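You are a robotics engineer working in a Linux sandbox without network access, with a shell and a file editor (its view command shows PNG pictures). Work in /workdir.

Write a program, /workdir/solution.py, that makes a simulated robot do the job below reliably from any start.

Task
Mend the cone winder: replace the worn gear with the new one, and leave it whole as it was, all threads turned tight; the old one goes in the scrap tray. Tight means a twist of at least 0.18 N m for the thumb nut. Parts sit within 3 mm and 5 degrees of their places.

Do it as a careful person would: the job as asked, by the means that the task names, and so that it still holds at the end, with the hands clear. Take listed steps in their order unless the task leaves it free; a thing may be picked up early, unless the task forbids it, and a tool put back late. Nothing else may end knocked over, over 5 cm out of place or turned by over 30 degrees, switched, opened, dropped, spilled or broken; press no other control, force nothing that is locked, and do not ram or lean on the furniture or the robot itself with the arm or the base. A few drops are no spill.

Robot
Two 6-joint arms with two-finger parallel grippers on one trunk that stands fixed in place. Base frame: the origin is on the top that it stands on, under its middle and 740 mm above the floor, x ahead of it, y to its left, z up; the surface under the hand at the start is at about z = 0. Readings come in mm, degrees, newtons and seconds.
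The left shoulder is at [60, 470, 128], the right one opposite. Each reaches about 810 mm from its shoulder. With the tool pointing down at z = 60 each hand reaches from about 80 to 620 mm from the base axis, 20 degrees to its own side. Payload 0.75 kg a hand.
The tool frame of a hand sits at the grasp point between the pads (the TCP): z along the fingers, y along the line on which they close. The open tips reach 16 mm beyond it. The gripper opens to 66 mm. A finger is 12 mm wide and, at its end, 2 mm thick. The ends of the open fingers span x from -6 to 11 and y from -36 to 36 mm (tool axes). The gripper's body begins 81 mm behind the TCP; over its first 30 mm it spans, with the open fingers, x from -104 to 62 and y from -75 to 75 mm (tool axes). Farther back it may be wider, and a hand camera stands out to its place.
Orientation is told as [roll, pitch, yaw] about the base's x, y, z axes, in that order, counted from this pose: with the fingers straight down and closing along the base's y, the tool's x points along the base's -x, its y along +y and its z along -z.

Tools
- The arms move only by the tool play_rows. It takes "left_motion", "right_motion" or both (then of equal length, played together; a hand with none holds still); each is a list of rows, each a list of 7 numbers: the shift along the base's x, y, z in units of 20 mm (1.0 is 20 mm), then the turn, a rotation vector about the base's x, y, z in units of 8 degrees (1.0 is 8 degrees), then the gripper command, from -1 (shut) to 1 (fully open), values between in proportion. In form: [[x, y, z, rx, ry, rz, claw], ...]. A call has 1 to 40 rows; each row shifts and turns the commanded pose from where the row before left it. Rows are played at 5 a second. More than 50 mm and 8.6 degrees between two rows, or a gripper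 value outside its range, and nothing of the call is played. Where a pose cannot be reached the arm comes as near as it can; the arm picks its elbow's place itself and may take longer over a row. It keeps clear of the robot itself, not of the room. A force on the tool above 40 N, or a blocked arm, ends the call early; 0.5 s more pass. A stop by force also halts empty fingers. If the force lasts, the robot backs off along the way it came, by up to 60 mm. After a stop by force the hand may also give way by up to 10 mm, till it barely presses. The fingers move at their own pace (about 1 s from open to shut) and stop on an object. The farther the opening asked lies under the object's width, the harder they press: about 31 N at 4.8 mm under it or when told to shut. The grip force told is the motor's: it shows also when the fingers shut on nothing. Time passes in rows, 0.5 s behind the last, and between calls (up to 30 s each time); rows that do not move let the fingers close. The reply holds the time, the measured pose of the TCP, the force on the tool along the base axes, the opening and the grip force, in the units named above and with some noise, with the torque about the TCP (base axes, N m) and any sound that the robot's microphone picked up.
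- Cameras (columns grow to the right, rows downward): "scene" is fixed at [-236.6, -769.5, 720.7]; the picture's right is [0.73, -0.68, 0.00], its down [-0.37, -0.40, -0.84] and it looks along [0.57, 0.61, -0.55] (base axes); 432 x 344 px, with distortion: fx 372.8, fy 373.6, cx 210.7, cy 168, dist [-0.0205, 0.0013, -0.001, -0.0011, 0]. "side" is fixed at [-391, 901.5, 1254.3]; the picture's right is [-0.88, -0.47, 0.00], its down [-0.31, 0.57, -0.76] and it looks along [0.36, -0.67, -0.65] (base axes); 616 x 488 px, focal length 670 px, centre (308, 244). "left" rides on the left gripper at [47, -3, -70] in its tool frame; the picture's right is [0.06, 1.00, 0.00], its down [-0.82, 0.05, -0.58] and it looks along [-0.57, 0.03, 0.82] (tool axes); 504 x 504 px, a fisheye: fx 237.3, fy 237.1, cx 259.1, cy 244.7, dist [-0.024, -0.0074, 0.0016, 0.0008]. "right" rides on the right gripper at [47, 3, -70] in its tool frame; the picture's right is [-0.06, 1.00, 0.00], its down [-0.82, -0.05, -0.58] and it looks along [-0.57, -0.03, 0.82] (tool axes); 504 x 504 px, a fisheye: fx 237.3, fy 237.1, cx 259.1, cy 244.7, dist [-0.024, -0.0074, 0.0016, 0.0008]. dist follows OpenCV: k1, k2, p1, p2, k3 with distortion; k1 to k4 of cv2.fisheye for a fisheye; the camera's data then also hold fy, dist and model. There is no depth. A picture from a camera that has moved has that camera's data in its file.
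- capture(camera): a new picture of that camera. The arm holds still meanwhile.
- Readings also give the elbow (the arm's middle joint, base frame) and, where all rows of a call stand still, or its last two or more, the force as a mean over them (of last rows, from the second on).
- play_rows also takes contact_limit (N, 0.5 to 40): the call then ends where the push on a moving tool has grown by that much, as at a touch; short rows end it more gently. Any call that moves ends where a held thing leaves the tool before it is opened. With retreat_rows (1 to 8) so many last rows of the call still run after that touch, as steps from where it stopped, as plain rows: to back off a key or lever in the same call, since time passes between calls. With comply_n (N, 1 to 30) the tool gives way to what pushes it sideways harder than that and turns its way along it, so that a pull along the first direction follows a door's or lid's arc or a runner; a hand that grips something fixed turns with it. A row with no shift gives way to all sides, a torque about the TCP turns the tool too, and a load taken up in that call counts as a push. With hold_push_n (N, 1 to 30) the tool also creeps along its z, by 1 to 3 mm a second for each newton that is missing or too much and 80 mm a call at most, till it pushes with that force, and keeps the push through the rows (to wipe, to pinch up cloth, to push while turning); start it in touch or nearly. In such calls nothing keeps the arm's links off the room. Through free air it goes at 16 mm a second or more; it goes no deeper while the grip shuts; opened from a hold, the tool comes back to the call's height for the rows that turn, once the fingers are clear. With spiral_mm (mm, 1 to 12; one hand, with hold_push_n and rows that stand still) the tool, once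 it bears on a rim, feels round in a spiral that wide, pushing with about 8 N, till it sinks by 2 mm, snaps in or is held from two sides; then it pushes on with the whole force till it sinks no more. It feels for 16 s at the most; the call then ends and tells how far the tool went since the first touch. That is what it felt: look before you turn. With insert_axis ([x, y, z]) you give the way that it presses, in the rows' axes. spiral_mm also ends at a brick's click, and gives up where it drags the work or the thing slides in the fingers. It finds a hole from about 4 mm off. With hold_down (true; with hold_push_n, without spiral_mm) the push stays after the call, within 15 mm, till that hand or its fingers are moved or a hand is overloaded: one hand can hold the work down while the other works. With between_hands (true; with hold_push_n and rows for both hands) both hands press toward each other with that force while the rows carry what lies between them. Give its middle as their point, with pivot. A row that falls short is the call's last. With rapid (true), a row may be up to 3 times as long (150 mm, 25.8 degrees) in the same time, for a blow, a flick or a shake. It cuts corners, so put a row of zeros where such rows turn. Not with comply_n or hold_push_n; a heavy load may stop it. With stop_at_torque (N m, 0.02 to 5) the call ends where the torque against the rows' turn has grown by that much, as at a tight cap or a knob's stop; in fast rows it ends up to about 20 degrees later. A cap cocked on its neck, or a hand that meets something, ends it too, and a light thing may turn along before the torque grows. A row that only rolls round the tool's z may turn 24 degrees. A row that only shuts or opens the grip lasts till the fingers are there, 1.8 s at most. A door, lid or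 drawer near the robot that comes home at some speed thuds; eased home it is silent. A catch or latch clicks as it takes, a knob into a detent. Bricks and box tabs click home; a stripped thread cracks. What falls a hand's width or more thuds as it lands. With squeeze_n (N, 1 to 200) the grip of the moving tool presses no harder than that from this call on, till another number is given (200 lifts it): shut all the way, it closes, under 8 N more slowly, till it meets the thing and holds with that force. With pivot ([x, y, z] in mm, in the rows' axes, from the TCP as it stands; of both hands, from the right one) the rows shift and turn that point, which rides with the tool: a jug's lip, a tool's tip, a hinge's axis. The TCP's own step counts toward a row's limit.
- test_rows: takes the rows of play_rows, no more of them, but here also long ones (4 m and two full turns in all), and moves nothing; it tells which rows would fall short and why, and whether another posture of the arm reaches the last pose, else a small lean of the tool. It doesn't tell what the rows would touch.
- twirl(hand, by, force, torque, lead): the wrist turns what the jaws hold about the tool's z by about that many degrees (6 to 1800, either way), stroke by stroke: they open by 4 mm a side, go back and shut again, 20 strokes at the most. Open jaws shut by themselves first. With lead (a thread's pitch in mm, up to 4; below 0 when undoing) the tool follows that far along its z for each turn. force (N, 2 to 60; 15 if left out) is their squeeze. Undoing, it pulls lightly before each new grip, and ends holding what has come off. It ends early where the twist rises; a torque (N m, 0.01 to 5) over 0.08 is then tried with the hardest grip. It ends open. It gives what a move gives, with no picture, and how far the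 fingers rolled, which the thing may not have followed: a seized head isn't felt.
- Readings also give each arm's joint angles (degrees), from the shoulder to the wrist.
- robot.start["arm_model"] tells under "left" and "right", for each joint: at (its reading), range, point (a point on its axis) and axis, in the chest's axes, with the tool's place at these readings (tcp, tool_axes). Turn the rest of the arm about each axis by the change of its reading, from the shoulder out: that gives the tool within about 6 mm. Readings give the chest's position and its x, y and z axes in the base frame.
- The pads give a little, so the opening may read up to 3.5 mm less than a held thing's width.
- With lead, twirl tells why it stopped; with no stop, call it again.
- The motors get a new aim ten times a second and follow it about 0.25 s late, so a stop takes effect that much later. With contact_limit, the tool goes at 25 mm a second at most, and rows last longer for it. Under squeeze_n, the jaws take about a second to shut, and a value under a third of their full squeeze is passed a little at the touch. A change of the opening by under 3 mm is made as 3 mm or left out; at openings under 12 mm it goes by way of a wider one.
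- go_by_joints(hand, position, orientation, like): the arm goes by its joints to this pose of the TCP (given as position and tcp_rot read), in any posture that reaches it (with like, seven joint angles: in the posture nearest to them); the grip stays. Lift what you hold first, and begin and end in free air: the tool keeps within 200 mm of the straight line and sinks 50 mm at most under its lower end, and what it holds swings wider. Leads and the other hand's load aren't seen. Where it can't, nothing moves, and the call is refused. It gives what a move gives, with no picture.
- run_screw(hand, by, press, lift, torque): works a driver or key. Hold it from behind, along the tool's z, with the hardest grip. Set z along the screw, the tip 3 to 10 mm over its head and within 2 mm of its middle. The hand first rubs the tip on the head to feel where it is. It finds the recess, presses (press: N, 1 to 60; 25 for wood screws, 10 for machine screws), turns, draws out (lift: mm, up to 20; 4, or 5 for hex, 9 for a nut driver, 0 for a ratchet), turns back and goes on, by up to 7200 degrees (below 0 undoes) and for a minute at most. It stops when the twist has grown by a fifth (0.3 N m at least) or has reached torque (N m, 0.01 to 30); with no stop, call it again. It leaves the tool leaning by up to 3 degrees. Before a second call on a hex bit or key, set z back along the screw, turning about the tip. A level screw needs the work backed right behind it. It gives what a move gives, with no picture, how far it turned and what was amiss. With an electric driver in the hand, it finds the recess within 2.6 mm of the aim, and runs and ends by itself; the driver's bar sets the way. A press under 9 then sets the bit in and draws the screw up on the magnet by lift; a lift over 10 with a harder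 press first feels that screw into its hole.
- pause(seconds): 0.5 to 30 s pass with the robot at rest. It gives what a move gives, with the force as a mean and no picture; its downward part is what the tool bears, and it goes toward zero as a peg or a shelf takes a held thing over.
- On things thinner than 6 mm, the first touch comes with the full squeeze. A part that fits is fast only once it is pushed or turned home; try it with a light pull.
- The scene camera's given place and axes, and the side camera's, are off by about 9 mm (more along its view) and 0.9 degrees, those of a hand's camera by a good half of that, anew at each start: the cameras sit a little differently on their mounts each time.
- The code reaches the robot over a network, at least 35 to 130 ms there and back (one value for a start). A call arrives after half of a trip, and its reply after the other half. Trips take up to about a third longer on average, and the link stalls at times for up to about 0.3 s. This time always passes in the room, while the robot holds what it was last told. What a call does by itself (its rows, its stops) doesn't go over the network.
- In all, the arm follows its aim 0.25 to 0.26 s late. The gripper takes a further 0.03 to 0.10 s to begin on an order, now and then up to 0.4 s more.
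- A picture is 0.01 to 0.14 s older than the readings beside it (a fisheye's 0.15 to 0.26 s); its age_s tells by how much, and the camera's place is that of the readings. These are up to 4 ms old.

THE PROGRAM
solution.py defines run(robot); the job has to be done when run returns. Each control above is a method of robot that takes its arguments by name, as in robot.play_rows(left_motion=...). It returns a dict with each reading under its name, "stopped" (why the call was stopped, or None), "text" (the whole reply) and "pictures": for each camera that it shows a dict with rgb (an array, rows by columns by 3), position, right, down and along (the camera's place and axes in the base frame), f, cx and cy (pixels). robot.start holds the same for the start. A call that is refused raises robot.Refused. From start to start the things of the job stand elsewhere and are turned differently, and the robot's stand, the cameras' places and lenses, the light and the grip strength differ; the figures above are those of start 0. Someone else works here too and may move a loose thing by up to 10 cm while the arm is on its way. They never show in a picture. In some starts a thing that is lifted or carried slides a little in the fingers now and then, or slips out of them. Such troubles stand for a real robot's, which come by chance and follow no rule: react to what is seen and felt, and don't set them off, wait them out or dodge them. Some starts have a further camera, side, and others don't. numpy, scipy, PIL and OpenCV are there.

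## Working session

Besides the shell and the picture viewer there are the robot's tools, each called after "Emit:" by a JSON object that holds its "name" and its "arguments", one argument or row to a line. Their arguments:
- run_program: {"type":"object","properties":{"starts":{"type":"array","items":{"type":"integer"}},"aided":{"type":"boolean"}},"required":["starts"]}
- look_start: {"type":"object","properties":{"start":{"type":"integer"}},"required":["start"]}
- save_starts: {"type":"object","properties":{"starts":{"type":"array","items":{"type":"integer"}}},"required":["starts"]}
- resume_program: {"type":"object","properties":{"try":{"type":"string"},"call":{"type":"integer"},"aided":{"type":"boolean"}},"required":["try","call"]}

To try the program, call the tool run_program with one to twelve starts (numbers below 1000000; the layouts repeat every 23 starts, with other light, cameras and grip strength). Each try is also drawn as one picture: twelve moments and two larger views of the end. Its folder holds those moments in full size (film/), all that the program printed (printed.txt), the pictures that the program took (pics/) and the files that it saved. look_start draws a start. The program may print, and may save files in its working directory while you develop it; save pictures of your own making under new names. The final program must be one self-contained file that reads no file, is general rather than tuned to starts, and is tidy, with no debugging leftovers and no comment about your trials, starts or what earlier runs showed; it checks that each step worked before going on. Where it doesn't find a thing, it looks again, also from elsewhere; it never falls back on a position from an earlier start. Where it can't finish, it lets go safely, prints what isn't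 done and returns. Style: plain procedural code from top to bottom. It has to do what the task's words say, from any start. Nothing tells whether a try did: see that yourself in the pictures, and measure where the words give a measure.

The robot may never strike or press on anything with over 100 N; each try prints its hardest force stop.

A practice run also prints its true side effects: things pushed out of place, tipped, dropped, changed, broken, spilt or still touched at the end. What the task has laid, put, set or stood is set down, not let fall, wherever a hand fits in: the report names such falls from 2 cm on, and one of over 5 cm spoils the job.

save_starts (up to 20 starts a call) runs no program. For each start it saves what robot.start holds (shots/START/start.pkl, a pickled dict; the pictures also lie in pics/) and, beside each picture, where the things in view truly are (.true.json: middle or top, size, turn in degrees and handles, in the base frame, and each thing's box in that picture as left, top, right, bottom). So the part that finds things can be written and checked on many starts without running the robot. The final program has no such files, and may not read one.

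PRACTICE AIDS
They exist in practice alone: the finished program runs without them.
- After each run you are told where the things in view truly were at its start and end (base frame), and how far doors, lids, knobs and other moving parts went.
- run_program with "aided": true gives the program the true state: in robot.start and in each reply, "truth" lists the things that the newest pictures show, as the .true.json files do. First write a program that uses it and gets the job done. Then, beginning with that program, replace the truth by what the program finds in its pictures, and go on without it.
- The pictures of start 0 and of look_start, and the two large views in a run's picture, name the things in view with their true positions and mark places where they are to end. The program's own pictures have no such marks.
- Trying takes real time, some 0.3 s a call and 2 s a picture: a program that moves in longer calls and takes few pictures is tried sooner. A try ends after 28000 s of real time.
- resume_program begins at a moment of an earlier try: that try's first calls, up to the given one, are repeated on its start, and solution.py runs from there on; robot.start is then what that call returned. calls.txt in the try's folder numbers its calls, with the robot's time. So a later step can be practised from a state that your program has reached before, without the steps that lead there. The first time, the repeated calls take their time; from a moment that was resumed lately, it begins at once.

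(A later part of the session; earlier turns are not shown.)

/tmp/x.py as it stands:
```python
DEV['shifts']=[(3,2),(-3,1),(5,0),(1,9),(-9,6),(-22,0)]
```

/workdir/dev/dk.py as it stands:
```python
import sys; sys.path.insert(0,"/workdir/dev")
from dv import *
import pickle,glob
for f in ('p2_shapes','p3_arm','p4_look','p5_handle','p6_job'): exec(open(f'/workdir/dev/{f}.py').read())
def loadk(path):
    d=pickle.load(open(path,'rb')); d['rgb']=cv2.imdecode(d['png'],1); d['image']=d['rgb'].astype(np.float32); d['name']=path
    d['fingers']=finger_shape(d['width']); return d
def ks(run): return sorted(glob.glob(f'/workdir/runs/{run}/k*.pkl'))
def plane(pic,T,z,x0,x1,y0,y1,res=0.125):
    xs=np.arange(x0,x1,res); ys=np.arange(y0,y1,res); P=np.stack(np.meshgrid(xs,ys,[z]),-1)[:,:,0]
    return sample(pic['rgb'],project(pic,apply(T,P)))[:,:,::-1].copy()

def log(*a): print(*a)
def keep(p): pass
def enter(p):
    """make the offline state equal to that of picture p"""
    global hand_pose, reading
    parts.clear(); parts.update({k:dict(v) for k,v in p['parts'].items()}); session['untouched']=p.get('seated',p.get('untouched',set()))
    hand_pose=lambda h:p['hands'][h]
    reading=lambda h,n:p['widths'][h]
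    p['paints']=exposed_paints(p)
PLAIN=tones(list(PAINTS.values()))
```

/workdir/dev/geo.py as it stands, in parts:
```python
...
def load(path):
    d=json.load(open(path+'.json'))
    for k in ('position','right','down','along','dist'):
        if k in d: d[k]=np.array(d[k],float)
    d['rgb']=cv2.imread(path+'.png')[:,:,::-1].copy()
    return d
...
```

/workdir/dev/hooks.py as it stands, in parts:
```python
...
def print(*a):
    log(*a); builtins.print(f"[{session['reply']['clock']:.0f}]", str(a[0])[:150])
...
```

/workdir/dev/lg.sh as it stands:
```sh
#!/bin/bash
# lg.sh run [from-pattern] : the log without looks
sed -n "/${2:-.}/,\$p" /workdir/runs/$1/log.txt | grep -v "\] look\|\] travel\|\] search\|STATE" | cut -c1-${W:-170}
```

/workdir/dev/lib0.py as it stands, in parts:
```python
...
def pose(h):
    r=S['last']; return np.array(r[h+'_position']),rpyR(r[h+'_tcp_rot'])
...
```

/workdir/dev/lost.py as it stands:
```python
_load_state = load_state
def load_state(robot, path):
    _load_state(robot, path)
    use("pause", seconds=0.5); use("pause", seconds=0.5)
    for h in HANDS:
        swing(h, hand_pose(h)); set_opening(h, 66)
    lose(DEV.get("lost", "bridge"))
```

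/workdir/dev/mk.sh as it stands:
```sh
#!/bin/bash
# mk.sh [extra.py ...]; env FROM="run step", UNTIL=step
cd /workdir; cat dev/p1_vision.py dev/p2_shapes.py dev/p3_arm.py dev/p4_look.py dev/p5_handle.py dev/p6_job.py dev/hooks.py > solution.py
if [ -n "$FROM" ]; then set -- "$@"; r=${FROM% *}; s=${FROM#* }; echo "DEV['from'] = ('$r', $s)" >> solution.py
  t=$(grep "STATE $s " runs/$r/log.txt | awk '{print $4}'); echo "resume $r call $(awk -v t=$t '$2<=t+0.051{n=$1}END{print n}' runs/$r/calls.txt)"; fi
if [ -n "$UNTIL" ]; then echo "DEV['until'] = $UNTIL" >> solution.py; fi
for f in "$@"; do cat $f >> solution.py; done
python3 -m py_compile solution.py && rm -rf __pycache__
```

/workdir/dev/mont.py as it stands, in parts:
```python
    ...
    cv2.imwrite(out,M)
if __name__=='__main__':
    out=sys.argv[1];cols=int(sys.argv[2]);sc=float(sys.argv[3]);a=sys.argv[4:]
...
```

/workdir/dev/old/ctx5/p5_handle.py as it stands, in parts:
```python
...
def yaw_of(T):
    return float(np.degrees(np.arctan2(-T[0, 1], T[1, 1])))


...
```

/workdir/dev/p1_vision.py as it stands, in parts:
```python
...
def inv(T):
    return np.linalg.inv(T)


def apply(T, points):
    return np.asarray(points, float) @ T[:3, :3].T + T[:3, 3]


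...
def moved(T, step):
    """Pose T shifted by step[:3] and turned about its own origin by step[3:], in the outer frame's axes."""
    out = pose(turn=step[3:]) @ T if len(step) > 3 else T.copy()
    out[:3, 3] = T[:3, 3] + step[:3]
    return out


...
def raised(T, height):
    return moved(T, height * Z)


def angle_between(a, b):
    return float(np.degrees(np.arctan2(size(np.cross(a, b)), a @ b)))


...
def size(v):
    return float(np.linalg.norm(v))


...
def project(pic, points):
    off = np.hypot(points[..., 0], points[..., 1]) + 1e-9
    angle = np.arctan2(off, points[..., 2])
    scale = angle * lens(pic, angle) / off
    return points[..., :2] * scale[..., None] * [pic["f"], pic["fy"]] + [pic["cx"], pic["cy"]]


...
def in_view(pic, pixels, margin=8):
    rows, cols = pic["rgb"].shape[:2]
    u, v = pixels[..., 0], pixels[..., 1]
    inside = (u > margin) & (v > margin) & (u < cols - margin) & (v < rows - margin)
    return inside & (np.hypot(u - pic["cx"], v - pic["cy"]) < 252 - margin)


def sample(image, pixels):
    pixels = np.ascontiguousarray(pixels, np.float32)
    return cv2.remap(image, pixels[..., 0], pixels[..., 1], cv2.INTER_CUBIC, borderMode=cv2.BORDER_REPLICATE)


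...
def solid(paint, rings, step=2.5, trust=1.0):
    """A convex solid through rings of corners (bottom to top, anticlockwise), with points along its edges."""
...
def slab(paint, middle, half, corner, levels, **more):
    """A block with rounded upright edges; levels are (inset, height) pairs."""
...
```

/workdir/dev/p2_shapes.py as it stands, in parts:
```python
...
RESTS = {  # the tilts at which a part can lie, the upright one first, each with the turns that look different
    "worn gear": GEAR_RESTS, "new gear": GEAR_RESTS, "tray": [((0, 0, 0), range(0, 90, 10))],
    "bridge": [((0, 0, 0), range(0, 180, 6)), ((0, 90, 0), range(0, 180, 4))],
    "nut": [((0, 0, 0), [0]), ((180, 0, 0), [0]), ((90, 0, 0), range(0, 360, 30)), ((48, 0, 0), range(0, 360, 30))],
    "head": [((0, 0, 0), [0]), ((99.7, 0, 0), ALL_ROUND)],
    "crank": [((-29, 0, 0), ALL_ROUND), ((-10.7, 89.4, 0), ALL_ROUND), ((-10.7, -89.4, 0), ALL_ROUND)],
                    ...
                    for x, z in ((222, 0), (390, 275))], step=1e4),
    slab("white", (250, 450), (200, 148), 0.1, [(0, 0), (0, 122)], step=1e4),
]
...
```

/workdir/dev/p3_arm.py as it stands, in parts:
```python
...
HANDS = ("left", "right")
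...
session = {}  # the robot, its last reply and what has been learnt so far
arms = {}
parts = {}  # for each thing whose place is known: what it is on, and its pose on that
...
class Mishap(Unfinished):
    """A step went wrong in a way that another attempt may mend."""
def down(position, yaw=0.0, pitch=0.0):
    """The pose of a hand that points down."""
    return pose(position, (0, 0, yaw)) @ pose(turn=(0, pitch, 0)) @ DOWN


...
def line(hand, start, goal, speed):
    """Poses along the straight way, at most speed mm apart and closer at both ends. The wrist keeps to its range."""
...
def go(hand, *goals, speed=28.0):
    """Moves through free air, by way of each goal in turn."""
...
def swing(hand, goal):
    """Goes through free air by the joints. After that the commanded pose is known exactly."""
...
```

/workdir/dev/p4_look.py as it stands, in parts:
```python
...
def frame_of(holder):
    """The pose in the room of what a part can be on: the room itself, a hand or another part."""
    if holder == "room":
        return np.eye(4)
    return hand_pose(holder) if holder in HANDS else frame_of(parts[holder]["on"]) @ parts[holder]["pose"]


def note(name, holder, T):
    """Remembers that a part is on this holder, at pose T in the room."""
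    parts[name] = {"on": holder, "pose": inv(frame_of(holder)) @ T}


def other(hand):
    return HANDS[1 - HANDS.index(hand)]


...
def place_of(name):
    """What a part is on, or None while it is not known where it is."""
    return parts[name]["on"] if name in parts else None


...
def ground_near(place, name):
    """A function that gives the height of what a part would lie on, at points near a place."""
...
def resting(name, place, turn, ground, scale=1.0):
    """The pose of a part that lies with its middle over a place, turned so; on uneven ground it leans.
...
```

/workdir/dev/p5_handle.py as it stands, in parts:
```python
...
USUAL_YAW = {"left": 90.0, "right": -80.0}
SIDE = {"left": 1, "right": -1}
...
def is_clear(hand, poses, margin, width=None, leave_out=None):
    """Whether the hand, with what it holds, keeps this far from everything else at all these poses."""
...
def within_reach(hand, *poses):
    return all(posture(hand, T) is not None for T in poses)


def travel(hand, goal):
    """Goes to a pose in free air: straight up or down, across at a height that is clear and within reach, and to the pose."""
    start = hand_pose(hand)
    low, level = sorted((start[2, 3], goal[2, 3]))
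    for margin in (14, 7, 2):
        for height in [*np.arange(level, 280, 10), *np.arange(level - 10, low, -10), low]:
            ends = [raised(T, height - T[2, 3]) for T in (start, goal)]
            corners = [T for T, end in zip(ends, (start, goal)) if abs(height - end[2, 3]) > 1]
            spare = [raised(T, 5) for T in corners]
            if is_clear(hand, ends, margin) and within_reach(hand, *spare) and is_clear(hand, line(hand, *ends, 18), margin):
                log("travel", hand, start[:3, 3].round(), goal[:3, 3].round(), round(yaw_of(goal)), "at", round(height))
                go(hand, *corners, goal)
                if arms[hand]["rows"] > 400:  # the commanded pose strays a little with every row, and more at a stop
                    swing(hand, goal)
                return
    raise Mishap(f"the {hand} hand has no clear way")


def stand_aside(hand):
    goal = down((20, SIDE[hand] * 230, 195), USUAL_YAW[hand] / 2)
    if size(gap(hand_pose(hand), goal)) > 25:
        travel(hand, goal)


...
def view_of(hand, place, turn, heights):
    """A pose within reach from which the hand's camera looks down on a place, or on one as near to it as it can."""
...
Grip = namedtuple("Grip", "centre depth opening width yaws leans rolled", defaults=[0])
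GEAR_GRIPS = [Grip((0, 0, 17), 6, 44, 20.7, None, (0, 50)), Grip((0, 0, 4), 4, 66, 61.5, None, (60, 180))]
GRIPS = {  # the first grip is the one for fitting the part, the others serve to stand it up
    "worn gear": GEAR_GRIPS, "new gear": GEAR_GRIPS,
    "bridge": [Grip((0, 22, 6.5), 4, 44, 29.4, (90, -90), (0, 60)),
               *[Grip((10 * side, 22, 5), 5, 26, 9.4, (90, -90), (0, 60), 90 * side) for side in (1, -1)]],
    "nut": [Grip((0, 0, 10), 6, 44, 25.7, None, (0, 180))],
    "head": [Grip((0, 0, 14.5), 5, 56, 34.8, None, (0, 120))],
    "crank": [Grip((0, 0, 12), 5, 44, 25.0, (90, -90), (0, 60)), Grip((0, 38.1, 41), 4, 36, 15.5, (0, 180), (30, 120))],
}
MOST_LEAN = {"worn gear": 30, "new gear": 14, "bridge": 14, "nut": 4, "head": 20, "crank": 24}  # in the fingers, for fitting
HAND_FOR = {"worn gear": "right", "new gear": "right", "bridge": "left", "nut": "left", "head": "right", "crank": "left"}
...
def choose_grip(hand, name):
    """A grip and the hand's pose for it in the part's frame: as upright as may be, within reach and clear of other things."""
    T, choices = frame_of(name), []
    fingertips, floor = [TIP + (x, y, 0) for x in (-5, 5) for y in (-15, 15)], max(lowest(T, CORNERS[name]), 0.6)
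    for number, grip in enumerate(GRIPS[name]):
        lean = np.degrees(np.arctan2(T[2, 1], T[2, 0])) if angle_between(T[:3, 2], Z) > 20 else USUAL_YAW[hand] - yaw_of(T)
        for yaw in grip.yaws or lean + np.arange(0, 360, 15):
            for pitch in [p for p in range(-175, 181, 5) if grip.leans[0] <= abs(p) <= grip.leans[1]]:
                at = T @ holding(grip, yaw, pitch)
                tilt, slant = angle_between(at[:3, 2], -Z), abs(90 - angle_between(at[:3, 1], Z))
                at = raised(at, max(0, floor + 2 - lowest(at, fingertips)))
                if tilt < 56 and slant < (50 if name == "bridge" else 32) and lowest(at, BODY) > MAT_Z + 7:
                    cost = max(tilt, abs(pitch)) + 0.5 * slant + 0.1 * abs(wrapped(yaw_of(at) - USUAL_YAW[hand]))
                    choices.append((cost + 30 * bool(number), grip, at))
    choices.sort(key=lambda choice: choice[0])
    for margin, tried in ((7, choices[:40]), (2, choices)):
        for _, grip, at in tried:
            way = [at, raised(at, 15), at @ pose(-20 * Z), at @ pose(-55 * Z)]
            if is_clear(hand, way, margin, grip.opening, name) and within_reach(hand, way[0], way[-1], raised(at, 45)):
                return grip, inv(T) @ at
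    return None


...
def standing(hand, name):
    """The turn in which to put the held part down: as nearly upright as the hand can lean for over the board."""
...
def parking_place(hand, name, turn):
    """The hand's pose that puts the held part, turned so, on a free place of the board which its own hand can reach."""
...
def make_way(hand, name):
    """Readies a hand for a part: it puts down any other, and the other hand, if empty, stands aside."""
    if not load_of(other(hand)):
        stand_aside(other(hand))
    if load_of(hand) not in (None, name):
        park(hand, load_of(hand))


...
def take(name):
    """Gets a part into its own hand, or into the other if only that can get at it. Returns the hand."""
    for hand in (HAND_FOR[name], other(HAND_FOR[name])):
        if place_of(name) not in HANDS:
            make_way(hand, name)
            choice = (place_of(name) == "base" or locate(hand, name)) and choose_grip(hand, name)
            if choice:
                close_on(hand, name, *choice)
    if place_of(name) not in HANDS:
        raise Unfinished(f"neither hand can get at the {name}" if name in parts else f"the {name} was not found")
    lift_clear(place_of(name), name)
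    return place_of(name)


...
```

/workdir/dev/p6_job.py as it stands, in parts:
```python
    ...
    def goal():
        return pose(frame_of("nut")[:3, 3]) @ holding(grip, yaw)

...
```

```bash
cd /workdir/dev; cat > e42.py <<'EOF'
exec(open("/workdir/dev/dk.py").read())
# space carving of the cloth from many kept pictures: height of its visual hull
xs=np.arange(40,300,8.); ys=np.arange(290,530,8.); zs=np.arange(2,140,6.)
G=np.stack(np.meshgrid(xs,ys,zs,indexing='ij'),-1).reshape(-1,3); inn=np.zeros(len(G)); out=np.zeros(len(G)); n=0
for run in ['067_start639','067_start636','067_start638','067_start640','057_start602','059_start612','059_start615']:
  for k in ks(run)[6:]:
    p=pickle.load(open(k,'rb')); p['rgb']=np.zeros((504,504,3))
    px=project(p,apply(p['room'],G)); v=in_view(p,px,6)
    if v.mean()<0.3: continue
    p=loadk(k); n+=1
    c=sample(cv2.GaussianBlur(p['image'],(0,0),0.7),px[None])[0] if len(px)<32000 else None
    wood=(c[:,0]>c[:,2]*1.25)&(c[:,0]>90)
    out+=v&wood; inn+=v&(c[:,2]>c[:,0]*1.1)&(c[:,2]>100)
occ=((out<=0.08*(inn+out)+1)&(inn>3)).reshape(len(xs),len(ys),len(zs))
H=(occ*zs).max(-1); print(n); print('    ',' '.join(f'{x:3.0f}' for x in xs))
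for j,y in enumerate(ys): print(f'{y:3.0f} ',' '.join(f'{h:3.0f}' for h in H[:,j]))
EOF
python3 e42.py
```

```text
235
      40  48  56  64  72  80  88  96 104 112 120 128 136 144 152 160 168 176 184 192 200 208 216 224 232 240 248 256 264 272 280 288 296
290    0   0   0   0   0  68  62 128 128 134 134 134 134 134 110 134 134  80 104   0   0 134 134 134 134 134 134 134 134 134 134 110 104
298    0   0   0   0   0  62  62 122 122 134 128 134 134 134 134 134 134 134  74   0 134 134   0 128 134 134 134 134 134 134 134 134 104
306    0   0   0   0   0  62  62 116 134 134 134 134 134 134 134 134 134 134 134   0   0 134   0 134 134 134 134 134 134 134 134 134 134
314    0   0   0   0   0  62  62 110 134 134 134 134 134 134 134 134 134 134 134 134  62 134   0 134 128 134 134 134 134 134 134 134 134
322    0   0   0   0   0  56  62  56 128 134 134 134 134 134 128 122 116 128 134 134  68 134   0   0 128 134 134 134 134 134 134 134 134
330    0   0   0   0  14  50  56  56 122 128 134 134 134 134 134 128 110 128 128 128 134  62   0   0 128 128 128 128 134 134 134 134 134
338    0   0   0   0  14  20  56  56 116 128 128 134 134 134 134 128 128 128  92 128 134 134 128   0 128 128 122 128 134 134 134 134 134
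346    0   0   0   0  14  20  50  50 116 122 128 128 128 134 134 128 122 122  92  92  92 128  56  44   0   0 122 122 122 128 134 134 134
354    0   0   0   0  14  20  50  50  50 122 128 128 128 128 128 128 122 122 110  86  86 122 128  50  38   0   0 122 122 128 128 134 134
362    0   0   0   0  14  20  44  50  50 116 122 128 128 128 128 128 128 122 116 104  80  74 122  50  44  32   0  80 122 122 122 122 134
370    0   0   0   0  14  20  26  50  44 110 122 122 128 128 128 128 122 122 116 104  98  80  62  56  44  38  26   0  74 122 122 122 134
378    0   0   0   0  14  14  26  44  44 110 116 122 122 122 122 128 122 122 116 110  98  86  68  56  50  38  26  20   0 116 122 122 116
386    0   0   0   0   8  20  26  38  44 104 116 122 122 122 122 122 122 122 116 110  98  92  80  62  50  38  32  26  14   0 110 116 116
394    0   0   0   0   8  20  26  38  38  38 110 116 122 122 122 122 122 122 116 110  98  92  80  68  56  44  32  26  14   0   0 116 116
402    0   0   0   0   8  20  26  32  38  38 104 116 116 122 122 122 122 122 116 110 104  92  86  68  56  50  38  32  20  14   0   0 116
410    0   0   0   0   8  20  26  26  32  32 104 110 116 116 116 122 122 122 116 110 104  98  86  68  62  50  44  32  26  14 134 134 104
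418    0   0   0   0   0  14  20  26  26  32  98 110 110 116 116 116 116 116 116 110 104  98  92  74  62  56  44  38  26  14   2 134  68
426    0   0   0   0   0  14  20  20  26  26  80 104 110 110 116 116 116 116 116 110 104  98  92  74  62  56  44  38  26  20 128 134   0
434    0   0   0   0   0   8  14  20  20  26  20  98 110 110 110 116 116 116 116 110 104 104  92  80  62  56  44  38  32  20   8 134 134
442    0   0   0   0   0   2  14  14  14  20  20  92 104 110 110 110 110 110 110 110 104 104  98  86  68  56  50  38  32  20   8 116 122
450    0   0   0   0   0   0   8   8  14  14  14  86  98 104 110 110 110 110 110 110 104 104  98  92  68  56  50  44  38  20   8   2 116
458    0   0   0   0   0   0   0   2   8   8  14  68  92  98 104 104 110 104 104 104 104  98  98  92  68  56  50  44  38  26  14   2 122
466    0   0   0   0   0   0   0   0   2   2   8   8  86  98  98 104 104 104 104 104 104  98  98  92  86  56  50  44  38  32  14   2   0
474    0   0   0   0   0   0   0   0   0   0   2   2  80  92  98  98 104 104  98  98  98  98  92  92  86  62  50  44  38  32  14   2   0
482    0   0   0   0   0   0   0   0   0   0   0   0  62  86  92  98  98  98  98  98  98  98  92  92  86  62  50  44  38  32  20   2   0
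490    0   0   0   0   0   0   0   0   0   0   0   0   0  80  92  92  92  98  98  98  92  92  92  86  86  62  50  44  38  32  20   8   0
498    0   0   0   0   0   0   0   0   0   0   0   0   0  74  86  86  92  92  92  92  92  92  92  86  86  68  56  44  38  32  26  14   0
506    0   0   0   0   0   0   0   0   0   0   0   0   0  56  80  86  86  92  92  92  92  86  86  86  80  74  56  44  38  32  26  26   2
514    0   0   0   0   0   0   0   0   0   0   0   0   0   0  74  80  86  86  86  86  86  86  86  86  80  80  56  44  38  32  26  14   2
522    0   0   0   0   0   0   0   0   0   0   0   0   0   0  68  74  80  80  86  86  86  86  80  80  80  80  56  44  38  32  26  14   2
```

```bash
cd /workdir/dev; cat > e43.py <<'EOF'
exec(open("/workdir/dev/dk.py").read())
import time as _t
np.set_printoptions(precision=1, suppress=True, linewidth=200)
def log(*a): pass
def setup(run,n):
    global hand_pose, reading
    a,p,*s=pickle.load(open(f'/workdir/runs/{run}/state_{n}.pkl','rb')); arms.update(a); session.update(*s); parts.clear(); parts.update(p)
    for h in HANDS: arms[h]['grip']=Grip(*arms[h]['grip'])
    HP.update({h:down((20, SIDE[h] * 230, 195), USUAL_YAW[h] / 2) for h in HANDS})
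    hand_pose=lambda h:HP[h]; reading=lambda h,n:44
HP={}
if __name__=='__main__':
  run,name,N=sys.argv[1],sys.argv[2],int(sys.argv[3]); rng=np.random.default_rng(1); res=[]
  for i in range(N):
    setup(run,6); parts.pop(name,None)
    s=SIDE[HAND_FOR[name]]
    place=np.array([rng.uniform(-140,240),s*rng.uniform(-60,310 if s>0 else 400)])
    if abs(place[0])<75 and -125<place[1]<165: continue
    if any(size(place-frame_of(o)[:2,3])<(85 if o=='tray' else 55) for o in parts if o!='board'): continue
    r=rng.integers(len(RESTS[name])); tilt=RESTS[name][r][0]; yaw=rng.uniform(0,360)
    T=resting(name,place,pose(turn=yaw*Z)@pose(turn=tilt),ground_near(place,name)); note(name,'room',T)
    t=_t.time(); got=None
    for h in (HAND_FOR[name],other(HAND_FOR[name])):
        c=choose_grip(h,name)
        if c: got=(h,GRIPS[name].index(c[0])); break
    res.append((place,r,yaw,got))
    if not got: print(name,place,'rest',r,'yaw',round(yaw),round(_t.time()-t,1),flush=True)
  print(name,sum(x[3] is not None for x in res),len(res)); pickle.dump(res,open(f'/tmp/cov_{name}.pkl','wb'))
EOF
(timeout 560 python3 e43.py 067_start640 crank 200; ) > /tmp/c1.txt & (timeout 560 python3 e43.py 067_start640 head 120 ) > /tmp/c2.txt; wait; cat /tmp/c1.txt /tmp/c2.txt
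```

```text
crank [-89.1  89.2] rest 2 yaw 94 0.6
crank [ 92.9 279.4] rest 1 yaw 190 0.7
crank [ 79.1 299.5] rest 1 yaw 279 0.7
crank [160.6 220.9] rest 2 yaw 330 0.7
crank [226.7  88.6] rest 2 yaw 305 0.6
crank [ 10.3 288.1] rest 2 yaw 356 0.6
crank [ 47.6 299.5] rest 2 yaw 269 0.6
crank [ 92.4 -47.5] rest 2 yaw 67 0.6
crank [-81.3 128.8] rest 0 yaw 52 0.5
crank [223.8 293. ] rest 0 yaw 287 0.9
crank [-80.6  82.7] rest 0 yaw 29 0.6
crank [-89.8  83.1] rest 1 yaw 315 0.7
crank [-97.  112.4] rest 2 yaw 227 0.7
crank [-77.8 -51.2] rest 2 yaw 24 0.0
crank [227.  195.8] rest 2 yaw 300 0.6
crank [ -4.2 289.6] rest 1 yaw 353 0.6
crank [ 93.2 -45.7] rest 1 yaw 76 0.6
crank [208.6 256.7] rest 1 yaw 80 0.7
crank [225.9  37.7] rest 1 yaw 257 0.6
crank [226.4 222.2] rest 1 yaw 260 0.5
crank [165.1 268.6] rest 1 yaw 325 0.6
crank [-77.3  55.1] rest 2 yaw 131 0.6
crank [155.6 284. ] rest 2 yaw 49 0.6
crank [227.1 307.2] rest 0 yaw 15 0.8
crank [174.1 286.1] rest 2 yaw 257 0.4
crank [213.5  26.1] rest 2 yaw 174 1.0
crank 108 134
head [ 232.7 -382.4] rest 0 yaw 195 4.9
head [ 226.5 -237. ] rest 0 yaw 341 4.7
head [ 219.9 -238.5] rest 1 yaw 211 2.3
head 72 75
```

```bash
cd /workdir; mkdir -p dev/old/ctx14a; cp dev/p?_*.py dev/old/ctx14a/; cd dev; python3 - <<'EOF'
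s=open('p5_handle.py').read()
s=s.replace('''GRIPS = {  # the first grip is the one for fitting the part, the others serve to stand it up''','''GRIPS = {  # the first grip is the one for fitting the part, the others serve to stand it up or to get it out of a corner''')
s=s.replace('''    "crank": [Grip((0, 0, 12), 5, 44, 25.0, (90, -90), (0, 60)), Grip((0, 38.1, 41), 4, 36, 15.5, (0, 180), (30, 120))],
''','''    "crank": [Grip((0, 0, 12), 5, 44, 25.0, (90, -90), (0, 60)), Grip((0, 38.1, 41), 4, 36, 15.5, (0, 180), (30, 120)),
              Grip((0, 38.1, 41), 4, 30, 15.5, None, (0, 90)),
              *[Grip((0, 0, 12.7), 2, 38, 24.8, (90, -90), (0, 50), rolled) for rolled in (90, -90)]],
''')
s=s.replace("cost + 30 * bool(number)","cost + 100 * number")
open('p5_handle.py','w').write(s)
EOF
(timeout 570 python3 e43.py 067_start640 crank 200; ) > /tmp/c1.txt & (timeout 280 python3 e43.py 067_start640 nut 150; timeout 280 python3 e43.py 067_start640 "new gear" 120 ) > /tmp/c2.txt; wait; cat /tmp/c1.txt /tmp/c2.txt
```

```text
crank [ 79.1 299.5] rest 1 yaw 279 2.1
crank [ 47.6 299.5] rest 2 yaw 269 1.4
crank [223.8 293. ] rest 0 yaw 287 3.7
crank [208.6 256.7] rest 1 yaw 80 1.9
crank [155.6 284. ] rest 2 yaw 49 2.0
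crank [227.1 307.2] rest 0 yaw 15 4.6
crank [174.1 286.1] rest 2 yaw 257 1.4
crank 127 134
nut [ 54.5 291.7] rest 0 yaw 342 4.6
nut [232.7 295.8] rest 0 yaw 195 4.6
nut [165.9 296.6] rest 0 yaw 54 4.5
nut [ 79.1 299.5] rest 1 yaw 279 4.5
nut [ 47.6 299.5] rest 3 yaw 269 2.7
nut [223.8 293. ] rest 0 yaw 287 4.6
nut [208.6 256.7] rest 2 yaw 80 2.0
nut 93 100
new gear [ 232.7 -382.4] rest 0 yaw 195 4.6
new gear [ 223.8 -378.9] rest 0 yaw 287 4.5
new gear [ 226.5 -237. ] rest 0 yaw 341 4.4
new gear 81 84
```

```bash
cd /workdir/dev; grep -n "def slab" -A 16 p1_vision.py; python3 - <<'EOF'
s=open('p2_shapes.py').read()
s=s.replace('''slab("white", (250, 450), (200, 148), 0.1, [(0, 0), (0, 122)], step=1e4),''','''solid("white", [[(x, y, z), (450, y, z), (450, 600, z), (x, 600, z)]
                    for x, y, z in ((60, 305, 0), (75, 325, 122))], step=1e4),''')
open('p2_shapes.py','w').write(s)
s=open('p5_handle.py').read()
s=s.replace('''        if place_of(name) not in HANDS:
            make_way(hand, name)
            choice''','''        if place_of(name) not in HANDS and (hand == HAND_FOR[name] or name not in parts or choose_grip(hand, name)):
            make_way(hand, name)
            choice''')
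open('p5_handle.py','w').write(s)
s=open('e43.py').read()
s=s.replace('''        if c: got=(h,GRIPS[name].index(c[0])); break
''','''        if c:
            got=(h,GRIPS[name].index(c[0]))
            if got[1] or h!=HAND_FOR[name] or name=='bridge':
                arms[h]['grip']=c[0]; HP[h]=raised(T@c[1],12); parts[name]={'on':h,'pose':inv(c[1])}
                try:
                    turn,st=standing(h,name); g=parking_place(h,name,turn); go=lambda *a,**k:0; swing=go; travel(h,raised(g,16)); msg=f"-> {g[:3,3]} tilt {angle_between(turn[:3,2],Z):.0f}"
                except Unfinished as e: msg='FAIL '+str(e)
                if got[1]>1 or 'FAIL' in msg: print('  ',place,r,round(yaw),got,'hand tilt',round(angle_between(HP[h][:3,2],-Z)),msg,round(_t.time()-t,1))
            break
''')
open('e43.py','w').write(s)
EOF
(timeout 570 python3 e43.py 067_start640 crank 200; ) > /tmp/c1.txt 2>&1 & (timeout 280 python3 e43.py 067_start640 nut 150; timeout 280 python3 e43.py 067_start640 "bridge" 100 ) > /tmp/c2.txt 2>&1; wait; cat /tmp/c1.txt /tmp/c2.txt
```

```text
163:def slab(paint, middle, half, corner, levels, **more):
164-    """A block with rounded upright edges; levels are (inset, height) pairs."""
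165-    rings = []
166-    for inset, z in levels:
167-        ring = []
168-        for quarter, signs in enumerate([(1, 1), (-1, 1), (-1, -1), (1, -1)]):
169-            for a in np.linspace(0, np.pi / 2, 6 if corner > 3 else 2) + quarter * np.pi / 2:
170-                bend = max(corner - inset, 0.05)
171-                xy = np.array(signs) * (np.array(half) - inset - bend) + bend * np.array([np.cos(a), np.sin(a)])
172-                ring.append([*(xy + middle), z])
173-        rings.append(ring)
174-    return solid(paint, rings, **more)
175-
176-
177-def filling(solids, step=4.0):
178-    """Points along the edges of these solids and all through them."""
179-    points = []
   [-89.1  89.2] 2 94 ('left', 2) hand tilt 36 FAIL the left hand has no clear way 4.0
   [177.5  44.3] 2 77 ('left', 1) hand tilt 26 FAIL the left hand has no clear way 2.2
   [152.   18.3] 1 299 ('left', 1) hand tilt 7 FAIL the left hand has no clear way 1.8
   [-89.6 127.2] 0 106 ('left', 2) hand tilt 24 -> [  8.8 210.7  62. ] tilt 0 0.6
   [226.7  88.6] 2 305 ('left', 2) hand tilt 22 -> [ -5.1 189.2  62.1] tilt 12 0.7
   [ 10.3 288.1] 2 356 ('left', 2) hand tilt 38 -> [  1.7 228.9  56.4] tilt 3 0.7
   [ 47.6 299.5] 2 269 ('left', 3) hand tilt 29 -> [ 18.5 191.2  41.4] tilt 57 0.8
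   [149.1 -50.2] 0 134 ('left', 2) hand tilt 19 FAIL the left hand has no clear way 3.5
   [ 92.4 -47.5] 2 67 ('left', 3) hand tilt 2 FAIL the left hand has no clear way 1.8
   [-81.3 128.8] 0 52 ('left', 2) hand tilt 26 -> [-19.8 222.7  64.4] tilt 0 0.5
crank [223.8 293. ] rest 0 yaw 287 3.6
   [-80.6  82.7] 0 29 ('left', 2) hand tilt 24 -> [ -4.  230.6  64.5] tilt 0 0.6
   [-89.8  83.1] 1 315 ('left', 4) hand tilt 6 -> [-27.9 211.2  40.1] tilt 57 0.9
   [-97.  112.4] 2 227 ('left', 2) hand tilt 38 -> [ -5.3 190.6  54.8] tilt 12 0.9
   [-77.8 -51.2] 2 24 ('left', 2) hand tilt 14 -> [-12.8 192.2  40.2] tilt 45 1.4
   [147.  -35.8] 2 60 ('left', 1) hand tilt 12 FAIL the left hand has no clear way 2.3
   [100.3  81. ] 1 73 ('left', 2) hand tilt 35 -> [  0.2 188.9  61.8] tilt 0 0.6
   [227.  195.8] 2 300 ('left', 2) hand tilt 25 -> [ -5.5 190.5  53.6] tilt 18 0.9
   [ -4.2 289.6] 1 353 ('left', 2) hand tilt 15 -> [  2.2 227.3  41.3] tilt 45 0.8
   [-101.8  116.3] 0 138 ('left', 2) hand tilt 17 -> [  6.3 221.6  62.7] tilt 0 0.8
   [ 93.2 -45.7] 1 76 ('left', 2) hand tilt 33 -> [ -3.7 189.4  61.9] tilt 6 1.0
   [225.9  37.7] 1 257 ('left', 2) hand tilt 15 -> [  0.6 228.6  41.7] tilt 45 1.4
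   [226.4 222.2] 1 260 ('left', 2) hand tilt 33 -> [ -8.6 230.5  56.5] tilt 9 1.1
   [166.   40.3] 2 226 ('left', 2) hand tilt 42 -> [-12.  189.3  57. ] tilt 0 1.0
   [165.1 268.6] 1 325 ('left', 2) hand tilt 38 -> [-11.3 230.7  56.6] tilt 3 1.0
   [-77.3  55.1] 2 131 ('left', 2) hand tilt 18 -> [ -9.6 189.3  56.1] tilt 27 1.3
   [195.4  16.8] 1 202 ('left', 2) hand tilt 42 -> [-12.  230.7  57. ] tilt 0 0.8
crank [155.6 284. ] rest 2 yaw 49 1.9
   [191.2  -8.9] 1 193 ('left', 2) hand tilt 33 -> [ -9.6 230.6  56.4] tilt 9 1.3
crank [174.1 286.1] rest 2 yaw 257 1.5
   [213.5  26.1] 2 174 ('left', 3) hand tilt 38 -> [-26.8 225.7  46.5] tilt 57 2.0
crank 131 134
nut [ 54.5 291.7] rest 0 yaw 342 4.3
nut [ 79.1 299.5] rest 1 yaw 279 4.4
nut 98 100
   [-129.5  218.8] 1 119 ('left', 2) hand tilt 3 -> [156.4 121.6  44. ] tilt 57 0.5
   [159.6  52.2] 1 163 ('left', 2) hand tilt 0 -> [156.4 121.6  44. ] tilt 57 0.2
   [-89.1  89.2] 1 94 ('left', 2) hand tilt 19 -> [119.2 118.1  68. ] tilt 57 0.3
bridge [232.7 295.8] rest 0 yaw 195 0.6
   [228.6 130.9] 1 42 ('left', 2) hand tilt 5 -> [141.  114.3  52.6] tilt 57 0.4
   [ 92.9 279.4] 0 190 ('left', 0) hand tilt 44 FAIL the left hand has no clear way 1.3
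   [146.2  -5.3] 1 246 ('left', 2) hand tilt 3 -> [119.1 118.2  60.3] tilt 57 0.4
   [159.1  10.9] 1 289 ('left', 2) hand tilt 2 -> [141.8 114.5  52.3] tilt 57 0.2
   [185.  258.7] 1 170 ('left', 2) hand tilt 5 FAIL the left hand has no clear way 0.9
   [177.5  44.3] 1 77 ('left', 2) hand tilt 0 -> [156.4 114.4  44. ] tilt 57 0.3
bridge [174.2 267.6] rest 0 yaw 88 0.8
   [152.   18.3] 1 299 ('right', 2) hand tilt 11 FAIL the right hand has no clear way 3.9
   [-99.7 174.3] 1 261 ('left', 2) hand tilt 3 -> [156.4 121.6  44. ] tilt 57 2.2
   [179.1 208.8] 1 161 ('left', 2) hand tilt 5 FAIL the left hand has no clear way 0.9
bridge [ 79.1 299.5] rest 0 yaw 279 0.7
   [160.6 220.9] 1 330 ('left', 2) hand tilt 5 -> [141.8 114.5  52.3] tilt 57 0.5
   [122.1 125.1] 1 28 ('left', 2) hand tilt 4 -> [156.4 114.4  44. ] tilt 57 0.4
   [152.1 134.5] 1 54 ('left', 2) hand tilt 0 -> [156.4 114.4  44. ] tilt 57 0.3
   [226.7  88.6] 1 305 ('left', 2) hand tilt 4 -> [156.4 114.4  44. ] tilt 57 0.3
   [179.7  84.3] 1 225 ('left', 2) hand tilt 0 -> [156.4 114.4  44. ] tilt 57 0.3
   [123.6 133. ] 1 111 ('left', 2) hand tilt 7 -> [141.6 121.5  52.6] tilt 57 0.2
   [ 10.3 288.1] 1 356 ('left', 2) hand tilt 4 FAIL the left hand has no clear way 1.9
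   [ 47.6 299.5] 1 269 ('left', 2) hand tilt 20 -> [143.1 115.3  75.4] tilt 57 0.5
   [166.3 173.2] 1 131 ('left', 2) hand tilt 0 -> [156.4 121.6  44. ] tilt 57 0.2
   [157.4  33. ] 1 347 ('left', 2) hand tilt 0 -> [156.4 114.4  44. ] tilt 57 0.4
   [132.6  42.2] 1 48 ('left', 2) hand tilt 12 -> [141.6 121.5  52.6] tilt 57 0.4
   [-122.5    4.7] 1 193 ('left', 2) hand tilt 15 FAIL the left hand has no clear way 1.4
   [162.7 188.5] 1 338 ('left', 2) hand tilt 0 -> [156.4 114.4  44. ] tilt 57 0.3
   [-131.4  -16.3] 1 130 ('left', 2) hand tilt 10 -> [141.1 121.7  52.3] tilt 57 0.4
   [-127.1   98.9] 1 56 ('left', 2) hand tilt 4 -> [141.8 114.5  52.3] tilt 57 0.3
   [-108.9   20.1] 1 149 ('left', 2) hand tilt 7 -> [141.1 121.7  52.3] tilt 57 0.4
   [226.  218.7] 1 48 ('left', 2) hand tilt 4 -> [156.4 121.6  44. ] tilt 57 0.3
   [212.2 170.3] 1 41 ('left', 2) hand tilt 5 -> [141.  114.3  52.6] tilt 57 0.4
   [207.8 188. ] 1 59 ('left', 2) hand tilt 3 -> [156.4 121.6  44. ] tilt 57 0.4
   [-130.9  -35.7] 1 347 ('left', 2) hand tilt 0 FAIL the left hand has no clear way 2.0
bridge [105.4 290.4] rest 0 yaw 272 0.5
bridge 61 65
```

```bash
cd /workdir/dev; python3 - <<'EOF'
s=open('p5_handle.py').read()
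a,b=s.index('def travel('),s.index('def stand_aside(')
s=s[:a]+'''def route(hand, start, goal):
    """Poses that lead to a goal: straight up or down, across at a height that is clear and within reach, and to the goal."""
    low, level = sorted((start[2, 3], goal[2, 3]))
    for margin in (14, 7, 2):
        for height in [*np.arange(level, 280, 10), *np.arange(level - 10, low, -10), low]:
            ends = [raised(T, height - T[2, 3]) for T in (start, goal)]
            corners = [T for T, end in zip(ends, (start, goal)) if abs(height - end[2, 3]) > 1]
            spare = [raised(T, 5) for T in corners]
            if is_clear(hand, ends, margin) and within_reach(hand, *spare) and is_clear(hand, line(hand, *ends, 18), margin):
                log("route", hand, start[:3, 3].round(), goal[:3, 3].round(), round(yaw_of(goal)), "at", round(height), margin)
                return [*corners, goal]
    return None


def detour(hand, start, goal):
    """A route by way of a stop over the hand's own side."""
    for x, y in ((130, 190), (20, 230), (-90, 190), (60, 120)):
        for T in (start, goal):
            stop = moved(T, (x, SIDE[hand] * y, 170) - T[:3, 3])
            onward = within_reach(hand, stop) and route(hand, stop, goal)
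            there = onward and route(hand, start, stop)
            if there:
                return there + onward
    return None


def travel(hand, goal):
    """Goes to a pose through free air."""
    way = route(hand, hand_pose(hand), goal) or detour(hand, hand_pose(hand), goal)
    if not way:
        raise Mishap(f"the {hand} hand has no clear way")
    go(hand, *way)
    if arms[hand]["rows"] > 400:  # the commanded pose strays a little with every row, and more at a stop
        swing(hand, goal)


'''+s[b:]
open('p5_handle.py','w').write(s)
s=open('e43.py').read()
s=s.replace("if got[1]>1 or 'FAIL' in msg:","if _t.time()-t>2.5 or 'FAIL' in msg:")
open('e43.py','w').write(s)
EOF
grep -n "travel" lg.sh
(timeout 570 python3 e43.py 067_start640 crank 200; ) > /tmp/c1.txt 2>&1 & (timeout 570 python3 e43.py 067_start640 "bridge" 100 ) > /tmp/c2.txt 2>&1; wait; cat /tmp/c1.txt /tmp/c2.txt
```

```text
3:sed -n "/${2:-.}/,\$p" /workdir/runs/$1/log.txt | grep -v "\] look\|\] travel\|\] search\|STATE" | cut -c1-${W:-170}
   [-89.1  89.2] 2 94 ('left', 2) hand tilt 36 -> [ -8.  190.2  56.4] tilt 3 4.3
   [177.5  44.3] 2 77 ('left', 1) hand tilt 26 -> [-14.9 188.8  58.2] tilt 12 2.5
   [149.1 -50.2] 0 134 ('left', 2) hand tilt 19 -> [  3.8 196.2  62. ] tilt 0 4.1
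crank [223.8 293. ] rest 0 yaw 287 3.7
crank [155.6 284. ] rest 2 yaw 49 1.9
crank [174.1 286.1] rest 2 yaw 257 1.3
crank 131 134
bridge [232.7 295.8] rest 0 yaw 195 0.7
   [ 92.9 279.4] 0 190 ('left', 0) hand tilt 44 -> [145.  128.2  34.7] tilt 3 2.7
bridge [174.2 267.6] rest 0 yaw 88 0.8
   [152.   18.3] 1 299 ('right', 2) hand tilt 11 -> [119.2  73.1  68. ] tilt 57 16.4
bridge [ 79.1 299.5] rest 0 yaw 279 0.6
   [203.9 -53.8] 0 109 ('right', 0) hand tilt 2 -> [100.   23.4  29.4] tilt 0 5.0
   [149.1 -50.2] 0 134 ('right', 0) hand tilt 0 -> [115.   -1.6  29.8] tilt 0 3.5
   [-122.5    4.7] 1 193 ('left', 2) hand tilt 15 -> [119.2 118.1  68. ] tilt 57 5.4
bridge [105.4 290.4] rest 0 yaw 272 0.6
bridge 61 65
```

```bash
cd /workdir/dev; sed -i 's/\\] travel/\\] route/' lg.sh; python3 - <<'EOF'
s=open('e43.py').read()
s=s.replace("""            if got[1] or h!=HAND_FOR[name] or name=='bridge':
""","""            go=lambda *a,**k:0; swing=go
            v=view_of(h,place,0,(130,155,180))
            if v is None: print('   no view',place)
            else:
                try: travel(h,v); HP[h]=v; travel(h,T@c[1]@pose(-55*Z))
                except Unfinished as e: print('   approach',place,r,got,e)
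            if 1:
""").replace("_t.time()-t>2.5","_t.time()-t>15")
open('e43.py','w').write(s)
EOF
ls ../runs/053_start607/state_6.pkl ../runs/053_start611/state_6.pkl
(for n in crank nut bridge; do timeout 190 python3 e43.py 053_start607 $n 110; done ) > /tmp/c1.txt 2>&1 & (for n in head "new gear"; do timeout 140 python3 e43.py 053_start607 "$n" 70;  timeout 140 python3 e43.py 067_start640 "$n" 70; done ) > /tmp/c2.txt 2>&1; wait; cat /tmp/c1.txt /tmp/c2.txt
```

```text
../runs/053_start607/state_6.pkl
../runs/053_start611/state_6.pkl
crank [ 47.6 299.5] rest 2 yaw 269 1.5
crank [223.8 293. ] rest 0 yaw 287 3.7
crank 73 75
nut [ 54.5 291.7] rest 0 yaw 342 3.9
nut [ 79.1 299.5] rest 1 yaw 279 4.3
nut [-115.2  -40.7] rest 3 yaw 50 2.4
nut 80 83
bridge [232.7 295.8] rest 0 yaw 195 0.6
bridge [174.2 267.6] rest 0 yaw 88 0.8
bridge [ 79.1 299.5] rest 0 yaw 279 0.6
bridge [-127.1    9.1] rest 0 yaw 243 0.8
bridge [-130.9  -35.7] rest 1 yaw 347 0.7
bridge [105.4 290.4] rest 0 yaw 272 0.5
   [-115.1    1.5] 0 100 ('left', 0) hand tilt 15 FAIL the left hand has no clear way 4.2
bridge [ 78.8 297.7] rest 0 yaw 301 0.6
bridge 66 73
head [ 232.7 -382.4] rest 0 yaw 195 4.5
head 42 43
head [ 232.7 -382.4] rest 0 yaw 195 4.2
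head 41 42
new gear [ 232.7 -382.4] rest 0 yaw 195 4.6
new gear [ 232.7 -382.4] rest 0 yaw 195 3.9
new gear 45 46
```

```bash
cd /workdir; echo 'DEV["lost"]="crank"' > /tmp/x.py; FROM="067_start639 4" dev/mk.sh dev/lost.py /tmp/x.py; awk '$2>215 && $2<235' runs/067_start639/calls.txt | cut -c1-150
```

```text
resume 067_start639 call 74
98 216.8 s play_rows
99 223.0 s play_rows
100 223.8 s play_rows
101 224.5 s play_rows
102 225.7 s play_rows
103 227.1 s play_rows
104 228.9 s play_rows
```

Emit:
{"name": "resume_program", "arguments": {
  "try": "067_start639",
  "call": 104
}}

```text
start 639: the program ran to its end; ended at 1012 s after 419 calls; force stops 0; side effects: none; picture: runs/068_start639/film.png
truly, at the start (base frame, mm): drive gear middle [255.0, 82.0, 58.0], turned -90.0 degrees; spindle gear middle [255.0, -40.0, 58.0], turned -90.0 degrees; new gear middle [233.0, -226.0, 23.0], turned 59.0 degrees; bridge plate middle [255.0, 30.0, 62.0], turned -90.0 degrees; thumb nut middle [255.0, 10.0, 75.0], turned -90.0 degrees; winding head middle [255.0, -40.0, 104.0], turned -90.0 degrees; winder crank middle [255.0, 99.0, 96.0], turned -90.0 degrees; worn gear middle [255.0, 10.0, 44.0], turned -84.0 degrees; scrap tray top [270.0, -340.0, 15.0], turned -90.0 degrees; cone winder base middle [255.0, 30.0, 44.0], turned -90.0 degrees; cone winder project board middle [320.0, -70.0, 6.0], turned -90.0 degrees; scrap tray middle [270.0, -340.0, 22.0], turned -90.0 degrees; blue t-shirt middle [422.0, 421.0, 34.0], its own corners (two of the hem, then the upper outer ends) [[422.0, 352.0, 2.0], [422.0, 409.0, 1.0], [516.0, 450.0, 1.0], [340.0, 362.0, 5.0]], the middle of its top edge [427.0, 512.0, 2.0], 21% lying open; paper tape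 roll middle [650.0, 220.0, 8.0], turned -90.0 degrees; cone winder leaflet middle [583.0, -390.0, 133.0], turned -92.0 degrees; ribbon reel middle [640.0, 315.0, 11.0], turned -20.0 degrees
truly, at the end (base frame, mm): drive gear middle [255.0, 82.0, 58.0], turned -92.0 degrees; spindle gear middle [255.0, -40.0, 58.0], turned -90.0 degrees; new gear middle [255.0, 10.0, 44.0], turned 60.0 degrees; bridge plate middle [255.0, 30.0, 62.0], turned -90.0 degrees; thumb nut middle [322.0, 221.0, 19.0], turned 135.0 degrees; winding head middle [355.0, -154.0, 46.0], turned -91.0 degrees; winder crank middle [255.0, 227.0, 33.0], turned -146.0 degrees; worn gear middle [270.0, -338.0, 27.0], turned -85.0 degrees; scrap tray top [270.0, -340.0, 15.0], turned -90.0 degrees; scrap tray middle [270.0, -340.0, 22.0], turned -90.0 degrees; cone winder project board middle [320.0, -70.0, 6.0], turned -90.0 degrees; cone winder base middle [255.0, 30.0, 44.0], turned -90.0 degrees; blue t-shirt middle [422.0, 421.0, 34.0], its own corners (two of the hem, then the upper outer ends) [[422.0, 352.0, 2.0], [422.0, 409.0, 1.0], [516.0, 450.0, 1.0], [340.0, 362.0, 5.0]], the middle of its top edge [427.0, 512.0, 2.0], 21% lying open; cone winder leaflet middle [583.0, -390.0, 133.0], turned -92.0 degrees; ribbon reel middle [640.0, 315.0, 11.0], turned -20.0 degrees; paper tape roll middle [650.0, 220.0, 8.0], turned -90.0 degrees
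[1012] Stopped, as the nut could not be stood up. Not done: put the nut back and turn it tight; put the head back; put the crank back; check the tray and tak
```

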